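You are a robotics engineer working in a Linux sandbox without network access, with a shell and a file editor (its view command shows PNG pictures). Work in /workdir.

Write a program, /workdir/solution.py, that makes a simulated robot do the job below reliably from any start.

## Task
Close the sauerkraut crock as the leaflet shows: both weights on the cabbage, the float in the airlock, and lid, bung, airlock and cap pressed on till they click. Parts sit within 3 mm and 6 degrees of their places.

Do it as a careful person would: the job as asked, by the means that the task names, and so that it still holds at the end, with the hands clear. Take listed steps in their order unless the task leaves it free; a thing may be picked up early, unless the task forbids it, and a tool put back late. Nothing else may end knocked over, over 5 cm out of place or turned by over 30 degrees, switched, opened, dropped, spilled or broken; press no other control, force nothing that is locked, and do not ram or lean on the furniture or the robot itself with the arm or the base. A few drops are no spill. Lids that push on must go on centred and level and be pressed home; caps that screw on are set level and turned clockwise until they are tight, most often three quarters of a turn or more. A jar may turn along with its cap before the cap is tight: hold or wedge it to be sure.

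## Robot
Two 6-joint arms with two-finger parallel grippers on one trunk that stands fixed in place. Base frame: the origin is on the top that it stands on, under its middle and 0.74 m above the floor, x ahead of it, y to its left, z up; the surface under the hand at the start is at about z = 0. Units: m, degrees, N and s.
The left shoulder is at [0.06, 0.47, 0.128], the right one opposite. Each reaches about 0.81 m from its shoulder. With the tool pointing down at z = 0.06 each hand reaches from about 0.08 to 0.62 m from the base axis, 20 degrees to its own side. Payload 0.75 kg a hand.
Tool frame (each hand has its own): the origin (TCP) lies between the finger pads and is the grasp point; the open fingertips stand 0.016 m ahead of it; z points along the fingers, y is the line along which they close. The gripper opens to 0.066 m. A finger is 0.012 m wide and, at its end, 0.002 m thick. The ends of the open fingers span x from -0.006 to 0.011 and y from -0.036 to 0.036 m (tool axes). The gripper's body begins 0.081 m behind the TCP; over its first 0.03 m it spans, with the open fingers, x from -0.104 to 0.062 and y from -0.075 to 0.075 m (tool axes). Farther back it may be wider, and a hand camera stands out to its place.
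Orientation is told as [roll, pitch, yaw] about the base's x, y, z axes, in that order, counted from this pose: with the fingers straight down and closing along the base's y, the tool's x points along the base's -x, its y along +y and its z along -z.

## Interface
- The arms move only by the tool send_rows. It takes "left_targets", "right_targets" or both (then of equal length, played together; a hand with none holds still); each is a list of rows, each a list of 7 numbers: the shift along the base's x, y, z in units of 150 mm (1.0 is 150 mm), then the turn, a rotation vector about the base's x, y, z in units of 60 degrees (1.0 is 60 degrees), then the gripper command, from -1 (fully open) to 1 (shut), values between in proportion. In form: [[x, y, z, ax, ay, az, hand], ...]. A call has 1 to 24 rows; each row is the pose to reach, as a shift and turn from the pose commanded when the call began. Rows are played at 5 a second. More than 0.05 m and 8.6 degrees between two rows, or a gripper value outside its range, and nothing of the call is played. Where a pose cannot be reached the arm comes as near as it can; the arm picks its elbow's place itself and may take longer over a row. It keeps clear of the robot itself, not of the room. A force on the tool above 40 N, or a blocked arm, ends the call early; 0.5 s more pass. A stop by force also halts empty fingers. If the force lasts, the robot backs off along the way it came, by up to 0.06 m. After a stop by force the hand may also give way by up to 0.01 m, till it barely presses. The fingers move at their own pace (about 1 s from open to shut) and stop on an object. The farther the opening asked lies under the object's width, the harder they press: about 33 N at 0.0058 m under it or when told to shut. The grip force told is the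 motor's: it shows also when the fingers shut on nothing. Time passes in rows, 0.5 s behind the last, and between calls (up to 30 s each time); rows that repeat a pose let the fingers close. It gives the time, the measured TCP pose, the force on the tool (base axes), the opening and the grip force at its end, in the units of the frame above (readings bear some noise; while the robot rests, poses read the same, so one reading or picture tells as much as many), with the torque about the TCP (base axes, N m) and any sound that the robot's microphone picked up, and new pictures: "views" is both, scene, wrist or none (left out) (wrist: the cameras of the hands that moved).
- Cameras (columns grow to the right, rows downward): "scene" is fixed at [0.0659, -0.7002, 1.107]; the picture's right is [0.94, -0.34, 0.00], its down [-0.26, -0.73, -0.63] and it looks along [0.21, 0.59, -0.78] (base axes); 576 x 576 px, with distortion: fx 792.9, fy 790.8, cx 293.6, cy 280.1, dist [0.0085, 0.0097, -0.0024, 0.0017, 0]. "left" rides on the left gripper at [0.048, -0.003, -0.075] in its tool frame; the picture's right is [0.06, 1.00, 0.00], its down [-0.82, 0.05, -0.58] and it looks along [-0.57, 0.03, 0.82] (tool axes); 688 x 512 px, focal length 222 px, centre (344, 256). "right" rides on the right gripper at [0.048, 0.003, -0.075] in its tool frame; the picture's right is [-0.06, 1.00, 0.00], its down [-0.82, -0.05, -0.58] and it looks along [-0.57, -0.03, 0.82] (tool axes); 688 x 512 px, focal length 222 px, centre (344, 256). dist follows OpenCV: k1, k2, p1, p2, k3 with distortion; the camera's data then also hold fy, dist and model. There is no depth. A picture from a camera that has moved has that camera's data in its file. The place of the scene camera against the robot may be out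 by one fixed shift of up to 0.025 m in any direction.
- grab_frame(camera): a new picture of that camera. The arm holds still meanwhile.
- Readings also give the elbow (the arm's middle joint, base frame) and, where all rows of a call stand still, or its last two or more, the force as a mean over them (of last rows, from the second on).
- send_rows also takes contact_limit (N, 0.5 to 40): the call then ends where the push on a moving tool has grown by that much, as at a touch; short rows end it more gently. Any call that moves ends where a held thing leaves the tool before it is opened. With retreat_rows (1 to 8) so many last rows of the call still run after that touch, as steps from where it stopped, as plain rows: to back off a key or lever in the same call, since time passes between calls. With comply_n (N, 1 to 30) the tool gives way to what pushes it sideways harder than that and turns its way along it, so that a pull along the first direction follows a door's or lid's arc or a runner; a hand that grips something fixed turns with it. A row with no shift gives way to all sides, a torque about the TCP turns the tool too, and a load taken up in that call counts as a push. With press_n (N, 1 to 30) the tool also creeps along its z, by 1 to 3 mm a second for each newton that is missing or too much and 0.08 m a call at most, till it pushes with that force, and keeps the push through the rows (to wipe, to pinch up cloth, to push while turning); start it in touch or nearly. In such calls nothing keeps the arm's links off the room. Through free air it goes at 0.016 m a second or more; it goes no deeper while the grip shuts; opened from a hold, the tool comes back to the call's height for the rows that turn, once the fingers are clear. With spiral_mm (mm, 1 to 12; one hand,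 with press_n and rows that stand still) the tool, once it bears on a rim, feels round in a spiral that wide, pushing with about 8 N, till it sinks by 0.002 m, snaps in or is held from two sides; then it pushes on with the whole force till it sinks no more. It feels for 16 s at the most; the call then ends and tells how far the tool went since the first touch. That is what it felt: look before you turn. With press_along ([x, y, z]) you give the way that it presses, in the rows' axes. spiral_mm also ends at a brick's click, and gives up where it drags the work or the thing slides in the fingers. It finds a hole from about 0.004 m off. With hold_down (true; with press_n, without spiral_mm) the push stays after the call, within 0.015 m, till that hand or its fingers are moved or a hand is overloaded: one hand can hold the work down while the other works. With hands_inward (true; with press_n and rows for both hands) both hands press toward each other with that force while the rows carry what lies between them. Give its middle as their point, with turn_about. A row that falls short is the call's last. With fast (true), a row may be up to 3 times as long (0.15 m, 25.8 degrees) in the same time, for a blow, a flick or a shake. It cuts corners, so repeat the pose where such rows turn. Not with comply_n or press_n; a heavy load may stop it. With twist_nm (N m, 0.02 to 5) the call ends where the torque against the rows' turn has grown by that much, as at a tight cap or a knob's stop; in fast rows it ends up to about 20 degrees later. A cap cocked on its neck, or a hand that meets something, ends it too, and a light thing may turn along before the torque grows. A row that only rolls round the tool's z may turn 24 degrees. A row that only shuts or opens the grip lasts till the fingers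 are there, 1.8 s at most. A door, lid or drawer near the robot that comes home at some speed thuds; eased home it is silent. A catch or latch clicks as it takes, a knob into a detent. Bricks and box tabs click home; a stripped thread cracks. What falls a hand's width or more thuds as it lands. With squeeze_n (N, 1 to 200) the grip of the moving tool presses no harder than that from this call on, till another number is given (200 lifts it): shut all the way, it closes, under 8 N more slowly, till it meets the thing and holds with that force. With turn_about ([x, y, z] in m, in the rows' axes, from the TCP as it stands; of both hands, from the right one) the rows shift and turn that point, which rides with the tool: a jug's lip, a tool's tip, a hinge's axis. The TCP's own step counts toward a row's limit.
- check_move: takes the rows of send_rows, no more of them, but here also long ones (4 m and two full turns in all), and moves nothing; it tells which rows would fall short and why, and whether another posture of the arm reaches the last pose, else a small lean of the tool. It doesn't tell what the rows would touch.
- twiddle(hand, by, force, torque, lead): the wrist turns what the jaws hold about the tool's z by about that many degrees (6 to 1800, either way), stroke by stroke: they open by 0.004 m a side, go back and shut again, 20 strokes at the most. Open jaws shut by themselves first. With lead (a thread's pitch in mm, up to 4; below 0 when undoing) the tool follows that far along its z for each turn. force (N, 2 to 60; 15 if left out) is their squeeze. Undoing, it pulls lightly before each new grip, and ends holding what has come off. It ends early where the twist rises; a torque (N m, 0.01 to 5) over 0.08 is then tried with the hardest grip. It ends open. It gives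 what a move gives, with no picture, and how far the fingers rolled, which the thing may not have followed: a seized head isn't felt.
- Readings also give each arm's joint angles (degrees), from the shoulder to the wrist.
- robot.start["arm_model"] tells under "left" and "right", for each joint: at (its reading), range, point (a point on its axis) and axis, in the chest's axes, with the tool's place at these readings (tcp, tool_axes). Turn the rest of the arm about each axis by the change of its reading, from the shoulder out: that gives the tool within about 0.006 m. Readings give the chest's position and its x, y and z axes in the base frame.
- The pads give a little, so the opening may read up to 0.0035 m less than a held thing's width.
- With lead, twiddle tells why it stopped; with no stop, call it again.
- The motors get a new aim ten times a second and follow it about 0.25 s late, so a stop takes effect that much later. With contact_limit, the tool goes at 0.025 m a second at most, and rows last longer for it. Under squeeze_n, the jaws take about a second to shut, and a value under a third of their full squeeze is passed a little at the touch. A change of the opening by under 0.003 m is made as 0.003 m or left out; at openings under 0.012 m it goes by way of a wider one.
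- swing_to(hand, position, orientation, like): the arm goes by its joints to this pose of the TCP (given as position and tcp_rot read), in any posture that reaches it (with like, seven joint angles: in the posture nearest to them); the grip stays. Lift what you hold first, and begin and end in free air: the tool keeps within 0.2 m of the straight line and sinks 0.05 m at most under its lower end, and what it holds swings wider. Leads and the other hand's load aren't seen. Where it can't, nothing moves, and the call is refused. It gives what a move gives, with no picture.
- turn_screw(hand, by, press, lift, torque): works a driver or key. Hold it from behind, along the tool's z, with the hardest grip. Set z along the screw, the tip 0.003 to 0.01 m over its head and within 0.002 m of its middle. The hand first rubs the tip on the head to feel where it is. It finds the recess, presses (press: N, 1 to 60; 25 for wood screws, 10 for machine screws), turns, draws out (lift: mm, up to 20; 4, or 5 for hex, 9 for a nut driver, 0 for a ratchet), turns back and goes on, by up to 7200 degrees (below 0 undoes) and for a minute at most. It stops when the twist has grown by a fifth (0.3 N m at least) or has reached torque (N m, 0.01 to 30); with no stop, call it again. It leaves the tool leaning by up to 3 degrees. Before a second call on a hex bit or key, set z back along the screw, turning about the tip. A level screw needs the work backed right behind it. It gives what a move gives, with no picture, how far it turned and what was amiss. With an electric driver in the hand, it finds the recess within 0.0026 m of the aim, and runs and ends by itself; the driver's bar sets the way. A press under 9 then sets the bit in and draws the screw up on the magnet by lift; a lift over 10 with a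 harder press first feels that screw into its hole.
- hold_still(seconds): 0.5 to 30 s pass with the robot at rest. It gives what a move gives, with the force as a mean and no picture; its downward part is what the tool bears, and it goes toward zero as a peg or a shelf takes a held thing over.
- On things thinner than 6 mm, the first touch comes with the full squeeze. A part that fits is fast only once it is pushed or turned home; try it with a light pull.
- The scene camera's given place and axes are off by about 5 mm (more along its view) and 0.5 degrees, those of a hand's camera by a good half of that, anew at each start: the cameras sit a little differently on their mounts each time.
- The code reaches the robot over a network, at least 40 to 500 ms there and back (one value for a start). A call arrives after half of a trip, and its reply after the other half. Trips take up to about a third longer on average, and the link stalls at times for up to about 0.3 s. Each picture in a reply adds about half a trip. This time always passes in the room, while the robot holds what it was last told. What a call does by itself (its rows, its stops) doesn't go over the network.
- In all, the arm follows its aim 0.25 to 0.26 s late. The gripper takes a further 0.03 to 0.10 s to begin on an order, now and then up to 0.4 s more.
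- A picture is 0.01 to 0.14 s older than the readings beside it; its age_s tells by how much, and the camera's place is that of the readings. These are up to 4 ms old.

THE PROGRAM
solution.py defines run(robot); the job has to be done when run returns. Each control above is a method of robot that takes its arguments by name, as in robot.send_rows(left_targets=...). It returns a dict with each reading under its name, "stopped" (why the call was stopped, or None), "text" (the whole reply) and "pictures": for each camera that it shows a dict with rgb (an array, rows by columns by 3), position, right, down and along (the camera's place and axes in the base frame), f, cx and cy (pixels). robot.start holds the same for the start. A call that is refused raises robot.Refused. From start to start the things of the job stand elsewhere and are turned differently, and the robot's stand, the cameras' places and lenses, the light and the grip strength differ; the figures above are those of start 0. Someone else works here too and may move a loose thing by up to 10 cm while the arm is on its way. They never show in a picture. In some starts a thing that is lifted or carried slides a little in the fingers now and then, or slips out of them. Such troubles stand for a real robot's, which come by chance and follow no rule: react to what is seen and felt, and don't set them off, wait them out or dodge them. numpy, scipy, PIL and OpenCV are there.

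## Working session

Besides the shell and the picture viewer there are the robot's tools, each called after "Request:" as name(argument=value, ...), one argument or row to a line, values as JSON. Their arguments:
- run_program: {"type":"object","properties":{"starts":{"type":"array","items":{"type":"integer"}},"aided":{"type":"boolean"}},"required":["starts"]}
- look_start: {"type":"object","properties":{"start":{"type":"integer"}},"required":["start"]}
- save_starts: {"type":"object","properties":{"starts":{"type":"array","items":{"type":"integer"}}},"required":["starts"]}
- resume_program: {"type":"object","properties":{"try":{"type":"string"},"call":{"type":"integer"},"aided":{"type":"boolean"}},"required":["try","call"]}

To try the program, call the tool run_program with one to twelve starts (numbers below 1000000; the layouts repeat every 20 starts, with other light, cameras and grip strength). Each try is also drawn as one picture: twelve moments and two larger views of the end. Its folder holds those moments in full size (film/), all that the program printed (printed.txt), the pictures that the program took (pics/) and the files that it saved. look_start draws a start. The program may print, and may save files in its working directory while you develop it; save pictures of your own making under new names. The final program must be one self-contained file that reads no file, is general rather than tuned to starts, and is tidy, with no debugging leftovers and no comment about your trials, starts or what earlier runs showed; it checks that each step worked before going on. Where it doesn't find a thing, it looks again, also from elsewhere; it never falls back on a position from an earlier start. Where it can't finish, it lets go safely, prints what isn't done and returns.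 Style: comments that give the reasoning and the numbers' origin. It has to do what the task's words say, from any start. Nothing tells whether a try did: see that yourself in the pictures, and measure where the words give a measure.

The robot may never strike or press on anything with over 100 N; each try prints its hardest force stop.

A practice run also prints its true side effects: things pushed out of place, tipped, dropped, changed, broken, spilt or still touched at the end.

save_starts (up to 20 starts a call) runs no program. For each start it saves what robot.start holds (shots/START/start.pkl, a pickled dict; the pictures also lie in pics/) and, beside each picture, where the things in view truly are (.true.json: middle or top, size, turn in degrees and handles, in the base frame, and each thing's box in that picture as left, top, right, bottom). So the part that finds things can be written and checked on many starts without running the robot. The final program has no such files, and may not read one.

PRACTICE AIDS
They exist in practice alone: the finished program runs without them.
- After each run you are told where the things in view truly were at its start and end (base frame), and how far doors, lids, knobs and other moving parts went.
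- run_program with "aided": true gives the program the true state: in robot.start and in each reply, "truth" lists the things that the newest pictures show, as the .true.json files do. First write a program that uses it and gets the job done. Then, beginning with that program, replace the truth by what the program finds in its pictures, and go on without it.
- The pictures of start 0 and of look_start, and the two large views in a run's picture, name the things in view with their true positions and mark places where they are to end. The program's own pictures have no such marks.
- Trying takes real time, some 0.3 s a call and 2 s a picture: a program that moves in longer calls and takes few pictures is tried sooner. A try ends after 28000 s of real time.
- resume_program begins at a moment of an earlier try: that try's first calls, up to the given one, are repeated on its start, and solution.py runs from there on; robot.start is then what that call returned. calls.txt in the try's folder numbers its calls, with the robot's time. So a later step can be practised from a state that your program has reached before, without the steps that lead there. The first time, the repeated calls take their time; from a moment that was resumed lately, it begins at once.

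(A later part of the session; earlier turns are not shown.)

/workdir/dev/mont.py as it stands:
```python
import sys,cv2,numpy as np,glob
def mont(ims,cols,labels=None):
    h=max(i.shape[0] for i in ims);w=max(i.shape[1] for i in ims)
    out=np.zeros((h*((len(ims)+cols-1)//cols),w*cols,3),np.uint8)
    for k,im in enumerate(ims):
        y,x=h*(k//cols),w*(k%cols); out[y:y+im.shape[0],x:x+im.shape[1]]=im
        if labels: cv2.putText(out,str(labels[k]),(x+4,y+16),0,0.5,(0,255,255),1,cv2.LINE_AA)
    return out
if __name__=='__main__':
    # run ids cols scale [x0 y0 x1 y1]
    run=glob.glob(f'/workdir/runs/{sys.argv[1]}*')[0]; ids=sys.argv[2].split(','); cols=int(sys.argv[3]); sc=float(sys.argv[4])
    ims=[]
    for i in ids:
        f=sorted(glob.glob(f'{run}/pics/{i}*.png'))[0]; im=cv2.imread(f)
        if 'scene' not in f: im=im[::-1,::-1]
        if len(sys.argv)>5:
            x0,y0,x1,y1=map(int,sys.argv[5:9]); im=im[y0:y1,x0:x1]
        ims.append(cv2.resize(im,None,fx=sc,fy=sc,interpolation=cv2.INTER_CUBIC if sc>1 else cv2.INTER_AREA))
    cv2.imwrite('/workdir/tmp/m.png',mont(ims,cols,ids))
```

```bash
cd /workdir/dev && cp sol.py final_v12.py && sed -n 1,520p ../solution.py
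```

```text
"""Close a sauerkraut crock: two weights, then lid, bung, airlock, float and cap.

Both hand cameras first look over the table.  Models of the parts are fitted to
the pictures, which finds the parts and calibrates the arms on them.  Each part
is then taken by the hand that suits it best, measured in the fingers against
the crock, and lowered into place.  A push fit counts as done when it has
clicked, a loose part when it is seen to lie in its place.  After any setback
(a part that was moved, has slipped or doesn't click) the hands are drawn clear
and the step goes on from the state that things are then found in.
"""
import copy
import itertools
from collections import Counter, namedtuple

import cv2
import numpy as np
from scipy import ndimage
from scipy.optimize import lsq_linear
from scipy.spatial.transform import Rotation

# ---------------------------------------------------------------------------
# Poses: 4x4 matrices, in metres and radians.  Most helpers take whole arrays.
# ---------------------------------------------------------------------------
MM = 0.001
DEG = np.pi / 180
X, Y, Z = np.eye(3)
inv = np.linalg.inv
norm = np.linalg.norm


def shift(offset):
    offset = np.asarray(offset, float)
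    pose = np.broadcast_to(np.eye(4), offset.shape[:-1] + (4, 4)).copy()
    pose[..., :3, 3] = offset
    return pose


def turn(axis, angle):
    """Rotation about the x, y or z axis (0, 1, 2)."""
    angle = np.asarray(angle, float)
    pose = shift(np.zeros(angle.shape + (3,)))
    i, j = (axis + 1) % 3, (axis + 2) % 3
    pose[..., i, i] = pose[..., j, j] = np.cos(angle)
    pose[..., j, i] = np.sin(angle)
    pose[..., i, j] = -np.sin(angle)
    return pose


def from_twist(twist):
    """Pose from six numbers: a shift and a rotation vector."""
    pose = shift(twist[..., :3])
    pose[..., :3, :3] = Rotation.from_rotvec(twist[..., 3:]).as_matrix()
    return pose


def to_twist(pose):
    return np.concatenate([pose[..., :3, 3], Rotation.from_matrix(pose[..., :3, :3]).as_rotvec()], -1)


def between(start, end):
    """Shift and turn from one pose to another, both along the base's axes."""
    step = shift(end[..., :3, 3] - start[..., :3, 3])
    step[..., :3, :3] = end[..., :3, :3] @ np.swapaxes(start[..., :3, :3], -1, -2)
    return to_twist(step)


def nudged(pose, twist):
    """The pose shifted and turned about its own origin, along the base's axes."""
    result = shift(pose[..., :3, 3] + twist[..., :3])
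    result[..., :3, :3] = Rotation.from_rotvec(twist[..., 3:]).as_matrix() @ pose[..., :3, :3]
    return result


def carry(pose, points):
    return np.asarray(points) @ np.swapaxes(pose[..., :3, :3], -1, -2) + (
        pose[..., None, :3, 3] if pose.ndim > 2 else pose[:3, 3])


def raised(pose, height):
    return shift(Z * height) @ pose


def axes_pose(axes, position):
    """Pose from rounded axes (columns), made square again."""
    u, _, vt = np.linalg.svd(axes)
    pose = shift(position)
    pose[:3, :3] = u @ vt
    return pose


def lean_of(pose):
    """Angle between a pose's z axis and the vertical."""
    return np.arccos(np.clip(pose[..., 2, 2], -1, 1))


# ---------------------------------------------------------------------------
# The arms.  Link lengths are those of robot.start["arm_model"] turned back to
# zero readings, where the arm points straight up.  Here q holds the six moving
# joints, with signs chosen so that both arms obey the same formulas.
# ---------------------------------------------------------------------------
SIDES = ("left", "right")
SHOULDER = {"left": np.array([0.06, 0.47, 0.128]), "right": np.array([0.06, -0.47, 0.128])}
UPPER_ARM = np.array([0.0595, 0.0, 0.3])
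FOREARM = 0.3
HAND_LENGTH = 0.1998
FULL_REACH = norm(UPPER_ARM) + FOREARM
# The back of the elbow as a ball: how far up the upper arm it is, and its radius.
ELBOW_BACK = (0.29, 0.05)
# The joint ranges less a few degrees for sag and zero errors; the wrist's pitch
# also stays off 0, where the two roll joints line up.
Q_LOW = np.array([-168, -60, 5, -168, 14, -168]) * DEG
Q_HIGH = np.array([168, 68, 170, 168, 122, 168]) * DEG
TOOL_DOWN = turn(1, np.pi)
# The hand cameras in the tool frame, as the interface gives them (right, down, along).
CAMERA_MOUNT = {
    "left": axes_pose([[0.0601, -0.8166, -0.574], [0.9982, 0.0492, 0.0345], [0, -0.575, 0.8181]],
                      [0.0476, -0.0029, -0.0751]),
    "right": axes_pose([[-0.0601, -0.8166, -0.574], [0.9982, -0.0492, -0.0345], [0, -0.575, 0.8181]],
                       [0.0476, 0.0029, -0.0751])}


def links(side, q):
    """The frame after each of the six joints."""
    q = np.moveaxis(np.asarray(q), -1, 0)
    frames = [shift(SHOULDER[side]) @ turn(2, q[0])]
    frames.append(frames[-1] @ turn(1, q[1]))
    frames.append(frames[-1] @ shift(UPPER_ARM) @ turn(1, q[2]))
    frames.append(frames[-1] @ shift(Z * FOREARM) @ turn(2, q[3]))
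    frames.append(frames[-1] @ turn(1, q[4]))
    frames.append(frames[-1] @ turn(2, q[5]))
    return frames


def forward(side, q):
    return links(side, q)[-1] @ shift(Z * HAND_LENGTH)


def jacobian(side, q, point):
    """Shift of a point on the hand, and the hand's turn, for each joint (..., 6, 6)."""
    columns = []
    for frame, k in zip(links(side, q), (2, 1, 1, 2, 1, 2)):
        axis = frame[..., :3, k]
        columns.append(np.concatenate([np.cross(axis, point - frame[..., :3, 3]), axis], -1))
    return np.stack(columns, -1)


def inverse(side, tool, longest=FULL_REACH):
    """Elbow-up joint angles for tool poses, and how far the wrist is from the shoulder.

    Where that is more than the longest span allowed, the wrist stops short."""
    wrist = tool[..., :3, 3] - HAND_LENGTH * tool[..., :3, 2] - SHOULDER[side]
    span = norm(wrist, axis=-1)
    upper, bend, used = norm(UPPER_ARM), np.arctan2(UPPER_ARM[0], UPPER_ARM[2]), np.minimum(span, longest)
    at_shoulder = np.arccos(np.clip((upper**2 + used**2 - FOREARM**2) / (2 * upper * used), -1, 1))
    at_elbow = np.arccos(np.clip((upper**2 + FOREARM**2 - used**2) / (2 * upper * FOREARM), -1, 1))
    waist = np.arctan2(wrist[..., 1], wrist[..., 0])
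    shoulder = np.arccos(wrist[..., 2] / span) - at_shoulder - bend
    elbow = np.pi - at_elbow + bend
    rest = turn(1, -shoulder - elbow) @ turn(2, -waist) @ tool
    return np.stack([waist, shoulder, elbow, np.arctan2(rest[..., 1, 2], rest[..., 0, 2]), lean_of(rest),
                     np.arctan2(rest[..., 2, 1], -rest[..., 2, 0])], -1), span


def aimed(position, heading, lean):
    """Tool pose with level jaws; it leans towards the heading, with the camera on the low side."""
    return shift(position) @ turn(2, heading) @ turn(1, -np.asarray(lean)) @ TOOL_DOWN


# The fingers, measured in the hand cameras' pictures.  Their ends are 11 mm wide
# and toe in, so they bear on a thing just behind the tips, a little off the TCP.
FINGER_TIP = 0.0162
FINGER_MIDDLE = np.array([0.0037, -0.001, 0.0])
OPEN_GAP = 0.066


def on_fingers(points, gap):
    """Points given as (x, outwards from the pad, z, ...), placed on both fingers."""
    both = []
    for sign in (-1, 1):
        placed = np.array(points, float)
        placed[:, 1] = sign * (placed[:, 1] + gap / 2) + FINGER_MIDDLE[1]
        both.append(placed)
    return both


def hand_balls(gap):
    """Balls (x, y, z, radius) that fill the hand, in the tool frame; the first twelve are the fingers' ends."""
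    ends = on_fingers([(0.0005, 0.002, 0.0137, 0.0025), (0.007, 0.002, 0.0137, 0.0025),
                       (-0.002, 0.005, 0.002, 0.005), (0.008, 0.005, 0.002, 0.005),
                       (-0.005, 0.009, -0.014, 0.008), (0.009, 0.009, -0.014, 0.008)], gap)
    roots = on_fingers([(-0.01, 0.014, -0.035, 0.011), (0.013, 0.014, -0.035, 0.011),
                        (-0.016, 0.017, -0.06, 0.015), (0.018, 0.017, -0.06, 0.015)], gap)
    rail = [(x, y, -0.097, 0.021) for x in (-0.015, 0.015) for y in (-0.06, -0.03, 0, 0.03, 0.06)]
    cameras = [(0.053, 0, -0.089, 0.014), (-0.052, 0, -0.13, 0.018)]
    cameras += [(-0.084, y, -0.122, 0.025) for y in (-0.008, 0.008)]
    wrist = [(0, 0, -0.135, 0.032), (0, 0, -0.17, 0.036), (0, 0, -0.205, 0.042)]
    return np.vstack(ends + roots + [rail, cameras, wrist])


def arm_balls(side, q, gap):
    """Centres and radii of the balls that fill the hand, the forearm and the elbow."""
    frames = links(side, q)
    hand = hand_balls(gap)
    forearm = np.outer(np.linspace(0, 0.25, 6), Z)
    centres = [carry(frames[-1] @ shift(Z * HAND_LENGTH), hand[:, :3]), carry(frames[2], forearm),
               carry(frames[1], np.outer([ELBOW_BACK[0], 0.2], Z))]
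    return np.concatenate(centres, -2), np.r_[hand[:, 3], 0.055, 0.04, 0.03, 0.03, 0.035, 0.04, ELBOW_BACK[1], 0.035]


# ---------------------------------------------------------------------------
# The parts.  All sizes are in mm, measured by fitting these models to
# hand-camera pictures.  A part's frame has z up as it sits on the crock, with
# the origin under its axis.
# ---------------------------------------------------------------------------
def arc(radius, height, start=0.0, end=2 * np.pi):
    """Points along a level circle, and the step from each to the next."""
    count = int((end - start) / (2 * np.pi) * (24 + 900 * radius))
    step = (end - start) / count
    angle = start + (np.arange(count) + 0.5) * step
    points = np.c_[radius * np.cos(angle), radius * np.sin(angle), np.full(count, height)]
    return points, np.cross(Z, points) * step


def segment(start, end):
    """Points about 3 mm apart along a line, and the step from each to the next."""
    start, end = np.asarray(start, float), np.asarray(end, float)
    count = 2 + int(norm(end - start) / (3 * MM))
    step = (end - start) / count
    return start + (np.arange(count)[:, None] + 0.5) * step, np.tile(step, (count, 1))


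def joined(curves):
    return tuple(np.vstack(each) for each in zip(*curves))


def box_distance(*beyond):
    """Signed distance to a box, from how far a point lies beyond it along each axis."""
    outside = np.sqrt(sum(np.maximum(each, 0) ** 2 for each in beyond))
    return outside + np.minimum(np.maximum.reduce(beyond), 0)


class Turned:
    """A round part, made of tubes (inner radius, outer radius, bottom, top).

    rings are its circular edges (radius, height), barrels the walls whose
    outline shows (radius, bottom, top)."""
    round = True

    def __init__(self, name, colour, tubes, rings, barrels):
        self.name, self.colour = name, colour
        self.tubes = np.array(tubes, float) * MM
        self.rings = [arc(radius * MM, height * MM) for radius, height in rings]
        self.barrels = np.array(barrels, float) * MM
        self.pieces = [np.vstack([arc(outer, low)[0], arc(outer, high)[0]]) for _, outer, low, high in self.tubes]
        self.radius, self.height = self.tubes[:, 1].max(), self.tubes[:, 3].max()
        self.middle = Z * self.height / 2

    def edges(self, eye):
        curves = list(self.rings)
        for radius, low, high in self.barrels:
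            spread = np.arccos(min(1.0, radius / max(norm(eye[:2]), MM)))
            for angle in np.arctan2(eye[1], eye[0]) + np.array([-spread, spread]):
                foot = radius * np.array([np.cos(angle), np.sin(angle), 0])
                curves.append(segment(foot + Z * low, foot + Z * high))
        return joined(curves)

    def distance(self, points):
        r, z = np.hypot(points[..., 0], points[..., 1]), points[..., 2]
        return np.minimum.reduce([
            box_distance(np.maximum(r - outer, inner - r) if inner else r - outer, np.maximum(z - high, low - z))
            for inner, outer, low, high in self.tubes])

    def topped(self, other, height):
        """This shape with another one fast on its axis, at this height."""
        both = copy.copy(self)
        both.tubes = np.vstack([self.tubes, other.tubes + [0, 0, height, height]])
        both.barrels = np.vstack([self.barrels, other.barrels + [0, height, height]])
        both.rings = self.rings + [(points + Z * height, steps) for points, steps in other.rings]
        both.pieces = self.pieces + [piece + Z * height for piece in other.pieces]
        both.height = height + other.height
        both.middle = Z * both.height / 2
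        return both


class Domed(Turned):
    """A round part whose top edge is so rounded that it shows only as part of the outline."""

    def edges(self, eye):
        points, steps = super().edges(eye)
        wall_shows = ((eye - points) * points)[:, :2].sum(1) > 0
        sharp = ~wall_shows | (points[:, 2] < self.height - MM) | (eye[2] < self.height)
        return points[sharp], steps[sharp]


class HalfDisc:
    """A weight: half a disc on the +y side of its frame, with a bar along x to hold it by."""
    name, colour, round = "weight", "clay", False
    radius, flat, thickness, taper, height = 61.8 * MM, 1.5 * MM, 15 * MM, 1.2 * MM, 31 * MM
    bar_length, bar_width, bar_y = 46 * MM, 12 * MM, 26.3 * MM
    middle = np.array([0, bar_y, thickness / 2])

    def __init__(self):
        curves = []
        for inset, height in ((self.taper, 0), (0, self.thickness)):
            radius, flat = self.radius - inset, self.flat + inset
            cut = np.arcsin(flat / radius)
            curves += [arc(radius, height, cut, np.pi - cut), segment([-radius, flat, height], [radius, flat, height])]
        self.points, self.steps = joined(curves)
        bar = itertools.product(np.array([-0.5, 0.5]) * self.bar_length,
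                                np.array([-0.5, 0.5]) * self.bar_width + self.bar_y, (self.thickness, self.height))
        self.pieces = [self.points, np.array(list(bar))]

    def edges(self, eye):
        """The disc's outline only: soft shadows blur the bar's edges and those between two faces."""
        outwards = np.cross(self.steps, Z) / norm(self.steps, axis=1, keepdims=True) - Z * self.taper / self.thickness
        wall_shows = ((eye - self.points) * outwards).sum(1) > 0
        face_shows = (eye[2] > self.points[:, 2]) == (self.points[:, 2] > 0)
        return self.points[wall_shows != face_shows], self.steps[wall_shows != face_shows]

    def distance(self, points):
        x, y, z = np.moveaxis(points, -1, 0)
        inset = self.taper * np.clip(1 - z / self.thickness, 0, 1)
        disc = box_distance(np.hypot(x, y) - self.radius + inset, self.flat + inset - y,
                            np.maximum(z - self.thickness, -z))
        bar = box_distance(abs(x) - self.bar_length / 2, abs(y - self.bar_y) - self.bar_width / 2,
                           np.maximum(z - self.height, -z))
        return np.minimum(disc, bar)


class Fingers:
    """The straight edges of the open fingers, in the tool frame."""
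    round = False
    LINES = [(-0.0027, 0.0003, 0.012), (-0.02, 0.0051, -0.035),
             (0.0098, 0.0022, 0.012), (0.0153, 0.0143, -0.015),
             (-0.001, 0.0, FINGER_TIP), (0.0085, 0.0, FINGER_TIP)]

    def __init__(self, gap):
        self.curves = joined([segment(*ends) for finger in on_fingers(self.LINES, gap)
                              for ends in finger.reshape(-1, 2, 3)])

    def edges(self, eye):
        return self.curves


RIM, CABBAGE = 135 * MM, 98 * MM
CROCK = Turned("crock", "green", tubes=[(64, 78, 124.6, 135), (64, 74, 8, 130), (0, 74, 8, 98), (0, 71, 0, 20)],
               rings=[(78, 135.1), (63.9, 135.1), (78, 124.6), (64, 98), (74.1, 112.8), (74.1, 108.2), (74.1, 8)],
               barrels=[(74.1, 25, 100)])
WEIGHT = HalfDisc()
LID = Turned("lid", "wood", tubes=[(14, 78, 8, 20), (14, 23, 10, 36), (14, 63, 0, 18)],
             rings=[(78, 20.1), (78, 8), (23, 36), (14, 36.1), (23, 20.1)], barrels=[(23, 22, 35)])
BUNG = Turned("bung", "black", tubes=[(6, 18, 14, 26), (6, 12.5, 0, 24)],
              rings=[(17.5, 25.8), (17.9, 14.2), (6, 26), (12.2, 0.3)], barrels=[(17.9, 15, 25)])
CUP = Turned("airlock", "pale", tubes=[(15.7, 18.5, 22, 77), (0, 18.5, 22, 25), (0, 4.7, 0, 24)],
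             rings=[(18.3, 77), (18.3, 22), (3.2, 0.2)], barrels=[(18.3, 24, 75), (4.7, 5, 20)])
BARREL = Z * CUP.tubes[0, 2:].mean()  # the middle of the airlock's wide part
FLOAT = Domed("float", "amber", tubes=[(0, 11.3, 0, 35.8)], rings=[(11, 35.5), (11.2, 0.3)], barrels=[(11.3, 2, 34)])
CAP = Turned("cap", "red", tubes=[(0, 21.8, 0, 15.8)],
             rings=[(21.6, 15.1), (21.6, 0.4)], barrels=[(21.6, 2, 14)])


def resting(shape, tipped):
    """The part on the table, its middle over the origin, tipped about y by this angle."""
    pose = turn(1, tipped) @ shift(-shape.middle)
    return raised(pose, -carry(pose, np.vstack(shape.pieces))[:, 2].min())


# How each part can lie.  The first way is the usual one; the others follow a fall.
# On its side the bung may rest on its flange alone, or tip onto the end of its cone.
UPRIGHT, LYING, UPSIDE_DOWN = 0.0, np.pi / 2, np.pi
RESTS = {shape: [resting(shape, angle) for angle in angles] for shape, angles in {
    CROCK: [UPRIGHT], WEIGHT: [UPRIGHT], LID: [UPRIGHT], BUNG: [UPRIGHT, UPSIDE_DOWN, LYING, 68 * DEG],
    CUP: [LYING, UPSIDE_DOWN], FLOAT: [UPRIGHT, UPSIDE_DOWN, LYING], CAP: [UPRIGHT, UPSIDE_DOWN, LYING]}.items()}
# These have the same outline either way up; only trying them on tells which end is open.
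ALIKE_AT_BOTH_ENDS = (FLOAT, CAP)


def lies(pose):
    return abs(pose[2, 2]) < 0.7


def upturned(pose):
    return pose[2, 2] < -0.7


def end_for_end(pose, pivot):
    """The pose turned over about a point of the part."""
    return pose @ shift(pivot) @ turn(0, np.pi) @ shift(-pivot)


def yaw_of(pose):
    """The way that a lying part's axis points, or else its x axis."""
    return np.arctan2(*pose[1::-1, 2 if lies(pose) else 0])


def levelled(shape, pose, rests):
    """The nearest of these ways of resting, slid and turned on its floor to where the pose is."""
    middle = carry(pose, shape.middle)
    rest = min(rests, key=lambda rest: abs(lean_of(rest) - lean_of(pose))
               + 10 * abs(carry(rest, shape.middle)[2] - middle[2]))
    return (shift(middle * [1, 1, 0]) @ turn(2, yaw_of(pose) - yaw_of(rest))
            @ shift(carry(rest, shape.middle) * [-1, -1, 0]) @ rest)


# ---------------------------------------------------------------------------
# Seeing.  Colour proposes a part; its model's edges, fitted to the picture,
# tell whether it is one and where it is, to a fraction of a pixel.
# ---------------------------------------------------------------------------
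# Colours as ranges of log(R/G), log(G/B) and log brightness, each less the
# table's, which takes out the camera's colour cast and exposure.
COLOURS = {"table": ((-0.045, 0.055), (-0.075, 0.08), (-0.75, 0.45)),
           "green": ((-0.25, -0.055), (0.0, 0.5), (-0.7, 1)),
           "wood": ((0.055, 0.17), (0.07, 0.45), (-0.6, 1)),
           "clay": ((0.17, 0.46), (-0.05, 0.42), (-1.6, 0.3)),
           "amber": ((0.05, 0.5), (0.5, 4), (-1.5, 1)),
           "red": ((0.42, 3), (-0.5, 0.45), (-2, 0.5)),
           "black": ((-0.3, 0.1), (-0.5, 0.1), (-4, -0.62)),
           "pale": ((-0.4, -0.04), (-0.6, -0.07), (-0.45, 1.5))}
# The outline of a finger and its carriage, as (x, outwards from the pad, z).
FINGER_HULL = [(-0.002, 0, 0.0165), (0.0098, 0, 0.0165), (0.0155, 0.0145, -0.015), (-0.029, 0.007, -0.06),
               (0.031, 0.006, -0.057), (0.031, 0.027, -0.055), (-0.025, 0.007, -0.082), (-0.025, 0.03, -0.082),
               (0.02, 0.007, -0.074), (0.02, 0.03, -0.074)]

# pose is the best guess; unbiased is what the picture alone says, as sure as its
# information matrix; support is the share of the edge points in sight (seen) that fit.
Fit = namedtuple("Fit", "pose unbiased information support seen")


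class View:
    """One picture of a hand camera.  pose is the camera's, by the latest calibration."""

    def __init__(self, side, picture, gap):
        self.side, self.gap = side, gap
        self.rgb = np.ascontiguousarray(picture["rgb"])
        self.focal = picture["f"]
        self.centre = np.array([picture["cx"], picture["cy"]]) - 0.5
        self.size = np.array(self.rgb.shape[1::-1])
        self.pose = axes_pose(np.array([picture[key] for key in ("right", "down", "along")]).T, picture["position"])
        self.read_tool = self.pose @ inv(CAMERA_MOUNT[side])
        self.q = inverse(side, self.read_tool)[0]
        self.tool = self.read_tool
        self.tint = np.zeros(3, np.float32)
        self.masked = np.zeros(self.rgb.shape[:2], bool)
        self.carried = []  # (shape, pose) of what the hands hold

    def mask_robot(self, centres, radii):
        """Leave out this hand's fingers, and the balls that fill the other arm."""
        mask = self.silhouette(on_fingers(FINGER_HULL, self.gap), self.tool).astype(np.uint8)
        mask[-50:] = 1  # the rail that the fingers run on
        for pixel, depth, radius in zip(*self.project(centres), radii):
            if depth > 1.5 * radius and norm(pixel - self.centre) < 600:
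                cv2.circle(mask, pixel.astype(int), int(1.3 * self.focal * radius / depth), 1, -1)
        self.masked = cv2.dilate(mask, np.ones((7, 7))) > 0

    def project(self, points, pose=np.eye(4)):
        """Pixels and depths of points given in the frame at this pose."""
        local = carry(inv(self.pose) @ pose, points)
        return local[..., :2] / np.maximum(local[..., 2:], 2 * MM) * self.focal + self.centre, local[..., 2]

    def rays(self, pixels):
        flat = (np.asarray(pixels, float) - self.centre) / self.focal
        return np.concatenate([flat, np.ones(flat.shape[:-1] + (1,))], -1) @ self.pose[:3, :3].T

    def on_level(self, pixels, height):
        """Where the rays through these pixels meet a level plane (far off, if they don't)."""
        rays = self.rays(pixels)
        return self.pose[:3, 3] + rays * ((height - self.pose[2, 3]) / np.minimum(rays[..., 2:], -0.02))

    def sample(self, layer, pixels, outside):
        """Values of a picture-sized array at these pixels."""
        index = np.rint(pixels).astype(int)
        inside = ((index >= 3) & (index < self.size - 3)).all(-1)
        index = np.clip(index, 0, self.size - 1)
        values = layer[index[..., 1], index[..., 0]]
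        values[~inside] = outside
        return values

    def shades(self):
        """The picture in the terms of COLOURS, and where its green is at the ceiling."""
        smooth = cv2.GaussianBlur(self.rgb.astype(np.float32), (0, 0), 1.0)
        red, green, blue = np.moveaxis(np.log(smooth + 4), -1, 0)
        return np.dstack([red - green, green - blue, (red + green + blue) / 3]), smooth[..., 1] > 247

    def coloured(self, colour):
        low, high = np.array(COLOURS[colour]).T + self.tint
        shades, glare = self.shades()
        if colour in ("wood", "amber"):
            # Strong light cuts off their red wherever they outshine the table, and in glare their green too.
            low = low - 0.3 * np.dstack([glare | (shades[..., 2] > self.tint[2]), glare, 0 * glare])
        return ((shades >= low) & (shades <= high)).all(-1) & ~self.masked

    def silhouette(self, pieces, pose):
        mask = np.zeros(self.rgb.shape[:2], np.uint8)
        for piece in pieces:
            pixels, depth = self.project(piece, pose)
            if (depth > 0).sum() > 2:
                corners = np.rint(np.clip(pixels[depth > 0], -4000, 4000) * 8).astype(np.int32)
                cv2.fillConvexPoly(mask, cv2.convexHull(corners), 1, shift=3)
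        return mask > 0

    def hidden(self, points, things):
        """Which of these points lie behind one of the things, given as (shape, pose)."""
        rays = self.pose[:3, 3] - points
        length = norm(rays, axis=1, keepdims=True)
        steps = np.r_[np.arange(0.7, 10, 1.0), np.arange(10, 330, 3.0)] * MM
        samples = points[:, None] + (rays / length)[:, None] * np.minimum(steps, length)[..., None]
        hidden = np.zeros(len(points), bool)
        for shape, pose in things:
            local = carry(inv(pose), samples)
            near = (abs(local - shape.middle) < max(shape.radius, shape.height / 2) + 2 * MM).all(-1)
            hidden[np.nonzero(near)[0][shape.distance(local[near]) < -0.35 * MM]] = True
        return hidden

    def visible_edges(self, shape, pose, others):
        """Model points in sight, their pixels and their steps along the edge in pixels."""
        points, steps = shape.edges(carry(inv(pose), self.pose[:3, 3]))
        pixels, depth = self.project(points, pose)
        # The camera is between the fingers, so they never hide what is held between them.
        aside = abs(carry(inv(self.tool) @ pose, points)[:, 1] - FINGER_MIDDLE[1])
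        held = (aside < self.gap / 2 + 2 * MM) & (depth < 0.14)
```

Request:
run_program(
  starts=[541,542,543,544,545,546,547,548,549,550,551,552],
)

```text
start 541: the program ran to its end; ended at 591 s after 362 calls; force stops 0; side effects: none; picture: runs/068_start541/film.png
truly, at the start (base frame, m): sauerkraut crock middle [0.27, -0.017, 0.068], turned -96.0 degrees; crock weight middle [0.158, 0.263, 0.016], turned -49.0 degrees; crock weight middle [0.381, 0.202, 0.016], turned -50.0 degrees; airlock float middle [0.467, 0.056, 0.018], turned 6.0 degrees; crock lid middle [0.255, -0.289, 0.018], turned 30.0 degrees; rubber bung middle [0.213, 0.371, 0.013], turned -44.0 degrees; airlock cup middle [0.452, -0.017, 0.019], turned -152.0 degrees; airlock cap middle [0.56, 0.063, 0.008], turned 166.0 degrees; leaflet middle [0.667, 0.36, 0.133], turned -88.0 degrees
truly, at the end (base frame, m): sauerkraut crock middle [0.27, -0.017, 0.068], turned -96.0 degrees; crock lid middle [0.27, -0.017, 0.145], turned 49.0 degrees; rubber bung middle [0.27, -0.017, 0.162], turned 165.0 degrees; airlock cup middle [0.27, -0.017, 0.192], turned -119.0 degrees; airlock cap middle [0.27, -0.017, 0.226], turned 137.0 degrees; leaflet middle [0.667, 0.36, 0.133], turned -88.0 degrees; canning jar middle [0.7, -0.52, 0.083], turned -77.0 degrees
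The crock is closed.

start 542: the program ran to its end; ended at 623 s after 371 calls; force stops 0; side effects: none; picture: runs/068_start542/film.png
truly, at the start (base frame, m): sauerkraut crock middle [0.193, 0.019, 0.068], turned 139.0 degrees; crock weight middle [0.434, 0.137, 0.016], turned 179.0 degrees; crock weight middle [0.394, -0.021, 0.016], turned 180.0 degrees; airlock float middle [0.315, 0.347, 0.018], turned -90.0 degrees; crock lid middle [0.31, -0.225, 0.018], turned -150.0 degrees; rubber bung middle [0.388, 0.278, 0.013], turned -162.0 degrees; airlock cup middle [0.569, -0.031, 0.019], turned 68.0 degrees; airlock cap middle [0.527, -0.308, 0.008], turned 157.0 degrees; leaflet middle [0.633, 0.245, 0.133], turned -88.0 degrees
truly, at the end (base frame, m): sauerkraut crock middle [0.193, 0.019, 0.068], turned 139.0 degrees; airlock float middle [0.193, 0.019, 0.207], turned -149.0 degrees; crock lid middle [0.193, 0.019, 0.145], turned -116.0 degrees; rubber bung middle [0.193, 0.019, 0.162], turned 149.0 degrees; airlock cup middle [0.193, 0.019, 0.192], turned -105.0 degrees; airlock cap middle [0.193, 0.019, 0.226], turned -145.0 degrees; leaflet middle [0.633, 0.245, 0.133], turned -88.0 degrees; canning jar middle [0.7, -0.52, 0.083], turned -77.0 degrees
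Setback: the weight doesn't show where it was
The crock is closed.

start 543: the program ran to its end; ended at 642 s after 347 calls; force stops 0; side effects: none; picture: runs/068_start543/film.png
truly, at the start (base frame, m): sauerkraut crock middle [0.178, 0.088, 0.068], turned 77.0 degrees; crock weight middle [0.26, 0.29, 0.016], turned -89.0 degrees; crock weight middle [0.357, 0.145, 0.016], turned 175.0 degrees; airlock float middle [0.403, 0.334, 0.018], turned 122.0 degrees; crock lid middle [0.243, -0.232, 0.018], turned 137.0 degrees; rubber bung middle [0.34, 0.221, 0.013], turned 10.0 degrees; airlock cup middle [0.608, 0.036, 0.019], turned 151.0 degrees; airlock cap middle [0.508, -0.253, 0.008], turned -171.0 degrees; mason jar middle [0.65, -0.24, 0.063], turned -99.0 degrees; leaflet middle [0.633, 0.354, 0.133], turned -85.0 degrees
truly, at the end (base frame, m): sauerkraut crock middle [0.178, 0.087, 0.068], turned 77.0 degrees; airlock float middle [0.178, 0.087, 0.207], turned 83.0 degrees; crock lid middle [0.178, 0.087, 0.145], turned 149.0 degrees; rubber bung middle [0.178, 0.087, 0.162], turned -19.0 degrees; airlock cup middle [0.178, 0.087, 0.192], turned 89.0 degrees; airlock cap middle [0.178, 0.087, 0.226], turned -122.0 degrees; leaflet middle [0.633, 0.354, 0.133], turned -85.0 degrees; canning jar middle [0.65, -0.47, 0.083], turned -77.0 degrees; mason jar middle [0.662, -0.35, 0.063], turned -88.0 degrees
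The crock is closed.

start 544: the program ran to its end; ended at 570 s after 351 calls; force stops 0; side effects: none; picture: runs/068_start544/film.png
truly, at the start (base frame, m): sauerkraut crock middle [0.33, 0.027, 0.068], turned 93.0 degrees; crock weight middle [0.255, 0.352, 0.016], turned -55.0 degrees; crock weight middle [0.343, 0.228, 0.016], turned -10.0 degrees; airlock float middle [0.476, 0.177, 0.018], turned 129.0 degrees; crock lid middle [0.236, -0.205, 0.018], turned -124.0 degrees; rubber bung middle [0.174, -0.002, 0.013], turned 107.0 degrees; airlock cup middle [0.434, -0.35, 0.019], turned -71.0 degrees; airlock cap middle [0.481, 0.024, 0.008], turned 81.0 degrees; leaflet middle [0.635, 0.276, 0.133], turned -91.0 degrees; mason jar middle [0.65, -0.34, 0.063], turned -99.0 degrees
truly, at the end (base frame, m): sauerkraut crock middle [0.33, 0.027, 0.068], turned 93.0 degrees; airlock float middle [0.33, 0.027, 0.207], turned 112.0 degrees; crock lid middle [0.33, 0.027, 0.145], turned -124.0 degrees; rubber bung middle [0.33, 0.027, 0.162], turned 97.0 degrees; airlock cup middle [0.33, 0.027, 0.192], turned -115.0 degrees; airlock cap middle [0.33, 0.027, 0.226], turned 49.0 degrees; canning jar middle [0.65, -0.57, 0.083], turned -77.0 degrees; mason jar middle [0.662, -0.45, 0.063], turned -88.0 degrees; leaflet middle [0.635, 0.276, 0.133], turned -91.0 degrees; mason jar middle [0.65, -0.34, 0.063], turned -99.0 degrees
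The crock is closed.

start 545: the program ran to its end; ended at 542 s after 324 calls; force stops 0; side effects: none; picture: runs/068_start545/film.png
truly, at the start (base frame, m): sauerkraut crock middle [0.214, -0.028, 0.068], turned 102.0 degrees; crock weight middle [0.163, 0.198, 0.016], turned -136.0 degrees; crock weight middle [0.303, 0.23, 0.016], turned 121.0 degrees; airlock float middle [0.412, 0.247, 0.018], turned 37.0 degrees; crock lid middle [0.1, -0.273, 0.018], turned -104.0 degrees; rubber bung middle [0.266, 0.367, 0.013], turned -29.0 degrees; airlock cup middle [0.353, 0.095, 0.019], turned 88.0 degrees; airlock cap middle [0.365, -0.251, 0.008], turned 169.0 degrees; leaflet middle [0.585, 0.292, 0.133], turned -84.0 degrees; mason jar middle [0.6, -0.29, 0.063], turned -99.0 degrees; mason jar middle [0.612, -0.4, 0.063], turned -88.0 degrees
truly, at the end (base frame, m): sauerkraut crock middle [0.214, -0.028, 0.068], turned 102.0 degrees; airlock float middle [0.215, -0.029, 0.207], turned -1.0 degrees; crock lid middle [0.214, -0.028, 0.145], turned -4.0 degrees; rubber bung middle [0.214, -0.028, 0.162], turned -79.0 degrees; airlock cup middle [0.214, -0.028, 0.192], turned 108.0 degrees; airlock cap middle [0.214, -0.028, 0.226], turned -152.0 degrees; canning jar middle [0.6, -0.52, 0.083], turned -77.0 degrees; leaflet middle [0.585, 0.292, 0.133], turned -84.0 degrees; mason jar middle [0.612, -0.4, 0.063], turned -88.0 degrees; mason jar middle [0.6, -0.29, 0.063], turned -99.0 degrees
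The crock is closed.

start 546: the program ran to its end; ended at 773 s after 418 calls; force stops 0; side effects: none; picture: runs/068_start546/film.png
truly, at the start (base frame, m): sauerkraut crock middle [0.197, -0.115, 0.068], turned 8.0 degrees; crock weight middle [0.262, 0.123, 0.016], turned -159.0 degrees; crock weight middle [0.396, 0.298, 0.016], turned 32.0 degrees; airlock float middle [0.216, 0.296, 0.018], turned -71.0 degrees; crock lid middle [0.504, -0.1, 0.018], turned -88.0 degrees; rubber bung middle [0.41, 0.147, 0.013], turned 26.0 degrees; airlock cup middle [0.351, -0.008, 0.019], turned 129.0 degrees; airlock cap middle [0.262, -0.404, 0.008], turned 9.0 degrees; leaflet middle [0.591, 0.225, 0.133], turned -93.0 degrees; mason jar middle [0.6, -0.39, 0.063], turned -99.0 degrees
truly, at the end (base frame, m): sauerkraut crock middle [0.197, -0.115, 0.068], turned 8.0 degrees; airlock float middle [0.196, -0.116, 0.207], turned 91.0 degrees; crock lid middle [0.197, -0.115, 0.145], turned -58.0 degrees; rubber bung middle [0.197, -0.115, 0.162], turned -113.0 degrees; airlock cup middle [0.197, -0.115, 0.192], turned -115.0 degrees; airlock cap middle [0.197, -0.115, 0.226], turned 99.0 degrees; mason jar middle [0.6, -0.39, 0.063], turned -99.0 degrees; mason jar middle [0.612, -0.5, 0.063], turned -88.0 degrees; canning jar middle [0.6, -0.62, 0.083], turned -77.0 degrees; leaflet middle [0.591, 0.225, 0.133], turned -93.0 degrees
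Setback: the left arm was stopped: stopped in row 7 (left hand): the held thing left the tool; the commanded pose is now the measured one
Setback: the left arm was stopped: stopped in row 8 (left hand): the held thing left the tool; the commanded pose is now the measured one
Setback: the left arm was stopped: stopped in row 10 (left hand): the held thing left the tool; the commanded pose is now the measured one
The crock is closed.

start 547: the program ran to its end; ended at 567 s after 340 calls; force stops 0; side effects: none; picture: runs/068_start547/film.png
truly, at the start (base frame, m): sauerkraut crock middle [0.25, -0.009, 0.068], turned 88.0 degrees; crock weight middle [0.091, 0.176, 0.016], turned 110.0 degrees; crock weight middle [0.247, 0.158, 0.016], turned -89.0 degrees; airlock float middle [0.313, 0.348, 0.018], turned 78.0 degrees; crock lid middle [0.127, -0.258, 0.018], turned 152.0 degrees; rubber bung middle [0.404, 0.103, 0.013], turned -37.0 degrees; airlock cup middle [0.49, -0.147, 0.019], turned 9.0 degrees; airlock cap middle [0.3, -0.357, 0.008], turned 121.0 degrees; leaflet middle [0.565, 0.197, 0.133], turned -86.0 degrees; mason jar middle [0.6, -0.39, 0.063], turned -99.0 degrees
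truly, at the end (base frame, m): sauerkraut crock middle [0.25, -0.009, 0.068], turned 88.0 degrees; airlock float middle [0.25, -0.01, 0.207], turned 39.0 degrees; crock lid middle [0.25, -0.009, 0.145], turned 143.0 degrees; rubber bung middle [0.25, -0.009, 0.162], turned -56.0 degrees; airlock cup middle [0.25, -0.009, 0.192], turned -120.0 degrees; airlock cap middle [0.25, -0.009, 0.226], turned 171.0 degrees; mason jar middle [0.6, -0.39, 0.063], turned -99.0 degrees; mason jar middle [0.612, -0.5, 0.063], turned -88.0 degrees; canning jar middle [0.6, -0.62, 0.083], turned -77.0 degrees; leaflet middle [0.565, 0.197, 0.133], turned -86.0 degrees
Setback: the weight doesn't show where it was
The crock is closed.

start 548: the program ran to its end; ended at 661 s after 382 calls; force stops 0; side effects: none; picture: runs/068_start548/film.png
truly, at the start (base frame, m): sauerkraut crock middle [0.384, 0.288, 0.068], turned 9.0 degrees; crock weight middle [0.404, 0.476, 0.016], turned -137.0 degrees; crock weight middle [0.422, 0.037, 0.016], turned 179.0 degrees; airlock float middle [0.186, 0.329, 0.018], turned 172.0 degrees; crock lid middle [0.271, -0.227, 0.018], turned 114.0 degrees; rubber bung middle [0.31, 0.11, 0.013], turned 156.0 degrees; airlock cup middle [0.649, -0.094, 0.019], turned -128.0 degrees; airlock cap middle [0.482, -0.25, 0.008], turned -82.0 degrees; leaflet middle [0.661, 0.323, 0.133], turned -92.0 degrees
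truly, at the end (base frame, m): sauerkraut crock middle [0.384, 0.288, 0.068], turned 9.0 degrees; crock lid middle [0.384, 0.288, 0.145], turned 55.0 degrees; rubber bung middle [0.384, 0.288, 0.162], turned 177.0 degrees; airlock cup middle [0.384, 0.288, 0.192], turned 174.0 degrees; airlock cap middle [0.384, 0.288, 0.226], turned 71.0 degrees; leaflet middle [0.661, 0.323, 0.133], turned -92.0 degrees; canning jar middle [0.7, -0.52, 0.083], turned -77.0 degrees
The crock is closed.

start 549: the program ran to its end; ended at 670 s after 374 calls; force stops 0; side effects: none; picture: runs/068_start549/film.png
truly, at the start (base frame, m): sauerkraut crock middle [0.342, 0.058, 0.068], turned -137.0 degrees; crock weight middle [0.422, 0.485, 0.016], turned 19.0 degrees; crock weight middle [0.433, 0.272, 0.016], turned 138.0 degrees; airlock float middle [0.243, 0.302, 0.018], turned 48.0 degrees; crock lid middle [0.205, -0.252, 0.018], turned -166.0 degrees; rubber bung middle [0.3, 0.303, 0.013], turned 153.0 degrees; airlock cup middle [0.544, -0.005, 0.019], turned 177.0 degrees; airlock cap middle [0.478, -0.235, 0.008], turned -173.0 degrees
truly, at the end (base frame, m): sauerkraut crock middle [0.342, 0.058, 0.068], turned -137.0 degrees; airlock float middle [0.342, 0.059, 0.207], turned 39.0 degrees; crock lid middle [0.342, 0.058, 0.145], turned 43.0 degrees; rubber bung middle [0.342, 0.058, 0.162], turned 123.0 degrees; airlock cup middle [0.342, 0.058, 0.192], turned -171.0 degrees; airlock cap middle [0.342, 0.058, 0.226], turned 106.0 degrees; canning jar middle [0.7, -0.52, 0.083], turned -77.0 degrees; leaflet middle [0.709, 0.335, 0.133], turned -89.0 degrees
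Setback: the weight doesn't show where it was
The crock is closed.

start 550: the program ran to its end; ended at 542 s after 328 calls; force stops 0; side effects: none; picture: runs/068_start550/film.png
truly, at the start (base frame, m): sauerkraut crock middle [0.266, 0.075, 0.068], turned 145.0 degrees; crock weight middle [0.175, 0.305, 0.016], turned -144.0 degrees; crock weight middle [0.398, 0.267, 0.016], turned 142.0 degrees; airlock float middle [0.459, 0.384, 0.018], turned -153.0 degrees; crock lid middle [0.223, -0.205, 0.018], turned -164.0 degrees; rubber bung middle [0.395, 0.412, 0.013], turned 153.0 degrees; airlock cup middle [0.504, 0.038, 0.019], turned 60.0 degrees; airlock cap middle [0.474, -0.21, 0.008], turned 110.0 degrees; leaflet middle [0.615, 0.376, 0.133], turned -91.0 degrees; mason jar middle [0.65, -0.29, 0.063], turned -99.0 degrees
truly, at the end (base frame, m): sauerkraut crock middle [0.266, 0.075, 0.068], turned 145.0 degrees; airlock float middle [0.266, 0.074, 0.207], turned 158.0 degrees; crock lid middle [0.266, 0.075, 0.145], turned -154.0 degrees; rubber bung middle [0.266, 0.075, 0.162], turned 104.0 degrees; airlock cup middle [0.266, 0.075, 0.192], turned -126.0 degrees; airlock cap middle [0.266, 0.075, 0.226], turned 150.0 degrees; leaflet middle [0.615, 0.376, 0.133], turned -91.0 degrees; canning jar middle [0.65, -0.52, 0.083], turned -77.0 degrees; mason jar middle [0.662, -0.4, 0.063], turned -88.0 degrees; mason jar middle [0.65, -0.29, 0.063], turned -99.0 degrees
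The crock is closed.

start 551: the program ran to its end; ended at 703 s after 390 calls; force stops 0; side effects: none; picture: runs/068_start551/film.png
truly, at the start (base frame, m): sauerkraut crock middle [0.31, -0.018, 0.068], turned -110.0 degrees; crock weight middle [0.267, 0.32, 0.016], turned -46.0 degrees; crock weight middle [0.397, 0.183, 0.016], turned 85.0 degrees; airlock float middle [0.546, 0.096, 0.018], turned 75.0 degrees; crock lid middle [0.286, -0.238, 0.018], turned -178.0 degrees; rubber bung middle [0.402, 0.483, 0.013], turned 152.0 degrees; airlock cup middle [0.681, -0.159, 0.019], turned 68.0 degrees; airlock cap middle [0.424, -0.185, 0.008], turned 15.0 degrees
truly, at the end (base frame, m): sauerkraut crock middle [0.31, -0.018, 0.068], turned -110.0 degrees; airlock float middle [0.31, -0.019, 0.207], turned 75.0 degrees; crock lid middle [0.31, -0.018, 0.145], turned -167.0 degrees; rubber bung middle [0.31, -0.018, 0.162], turned 113.0 degrees; airlock cup middle [0.31, -0.018, 0.192], turned -166.0 degrees; airlock cap middle [0.31, -0.018, 0.226], turned 36.0 degrees; leaflet middle [0.684, 0.322, 0.133], turned -89.0 degrees; canning jar middle [0.7, -0.52, 0.083], turned -77.0 degrees
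Setback: the left arm was stopped: stopped in row 5 (left hand): the held thing left the tool; the commanded pose is now the measured one
The crock is closed.

start 552: the program ran to its end; ended at 693 s after 339 calls; force stops 0; side effects: none; picture: runs/068_start552/film.png
truly, at the start (base frame, m): sauerkraut crock middle [0.292, -0.023, 0.068], turned -146.0 degrees; crock weight middle [0.33, 0.489, 0.016], turned 134.0 degrees; crock weight middle [0.334, 0.156, 0.016], turned 1.0 degrees; airlock float middle [0.277, 0.24, 0.018], turned 54.0 degrees; crock lid middle [0.359, -0.287, 0.018], turned -162.0 degrees; rubber bung middle [0.168, 0.226, 0.013], turned -88.0 degrees; airlock cup middle [0.604, -0.077, 0.019], turned 32.0 degrees; airlock cap middle [0.54, -0.238, 0.008], turned -66.0 degrees; mason jar middle [0.65, -0.29, 0.063], turned -99.0 degrees; leaflet middle [0.602, 0.244, 0.133], turned -100.0 degrees
truly, at the end (base frame, m): sauerkraut crock middle [0.292, -0.023, 0.068], turned -146.0 degrees; airlock float middle [0.292, -0.022, 0.207], turned -99.0 degrees; crock lid middle [0.292, -0.023, 0.145], turned -141.0 degrees; rubber bung middle [0.292, -0.023, 0.162], turned -85.0 degrees; airlock cup middle [0.292, -0.023, 0.192], turned -104.0 degrees; airlock cap middle [0.292, -0.023, 0.226], turned -27.0 degrees; canning jar middle [0.65, -0.52, 0.083], turned -77.0 degrees; leaflet middle [0.602, 0.244, 0.133], turned -100.0 degrees; mason jar middle [0.662, -0.4, 0.063], turned -88.0 degrees; mason jar middle [0.65, -0.29, 0.063], turned -99.0 degrees
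The crock is closed.
```

```bash
cd /workdir/dev && cat y13.py && python y13.py 068 "{541:(0.27,-0.017),542:(0.193,0.019),543:(0.178,0.087),544:(0.33,0.027),545:(0.214,-0.028),546:(0.197,-0.115),547:(0.25,-0.009),548:(0.384,0.288),549:(0.342,0.058),550:(0.266,0.075),551:(0.31,-0.018),552:(0.292,-0.023)}"; ls -la tmp/m.png tmp/m2.png
```

```text
import sys,glob,json,cv2,numpy as np
from mont import mont
from sol import *
C=eval(sys.argv[2])
ims=[[],[],[]];labs=[[],[],[]]
for s,c in C.items():
    rows=[]
    for f in sorted(glob.glob(f'/workdir/runs/{sys.argv[1]}_start{s}/pics/*.png')):
        if 'scene' in f: continue
        j=json.load(open(f[:-4]+'.json'));im=cv2.imread(f);j['rgb']=im[...,::-1];side=f[:-4].split('_')[-1]
        v=View(side,j,.066);t=v.read_tool[:3,3]
        if norm(t[:2]-c)<.045: rows.append((int(f.split('/')[-1][:3]),round(t[2]*1e3),v,im))
    rows=[r for r in rows if r[0]>45]
    for k,(i,z,R) in enumerate([(5,.118,.085),(17,.22,.04),(20,.22,.05)]):
        n,_,v,im=rows[i];p,d=v.project(np.array([[*c,z]]));r=v.focal*R/d[0]
        M=np.array([[-130/r,0,130+130/r*p[0,0]],[0,-130/r,130+130/r*p[0,1]]])
        ims[k].append(cv2.warpAffine(im,M,(260,260),flags=cv2.INTER_CUBIC));labs[k].append(f'{s}:{n}')
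cv2.imwrite('/workdir/tmp/m.png',mont(ims[0],4,labs[0]));cv2.imwrite('/workdir/tmp/m2.png',mont(ims[1]+ims[2],6,labs[1]+labs[2]))ls: cannot access 'tmp/m.png': No such file or directory
ls: cannot access 'tmp/m2.png': No such file or directory
```

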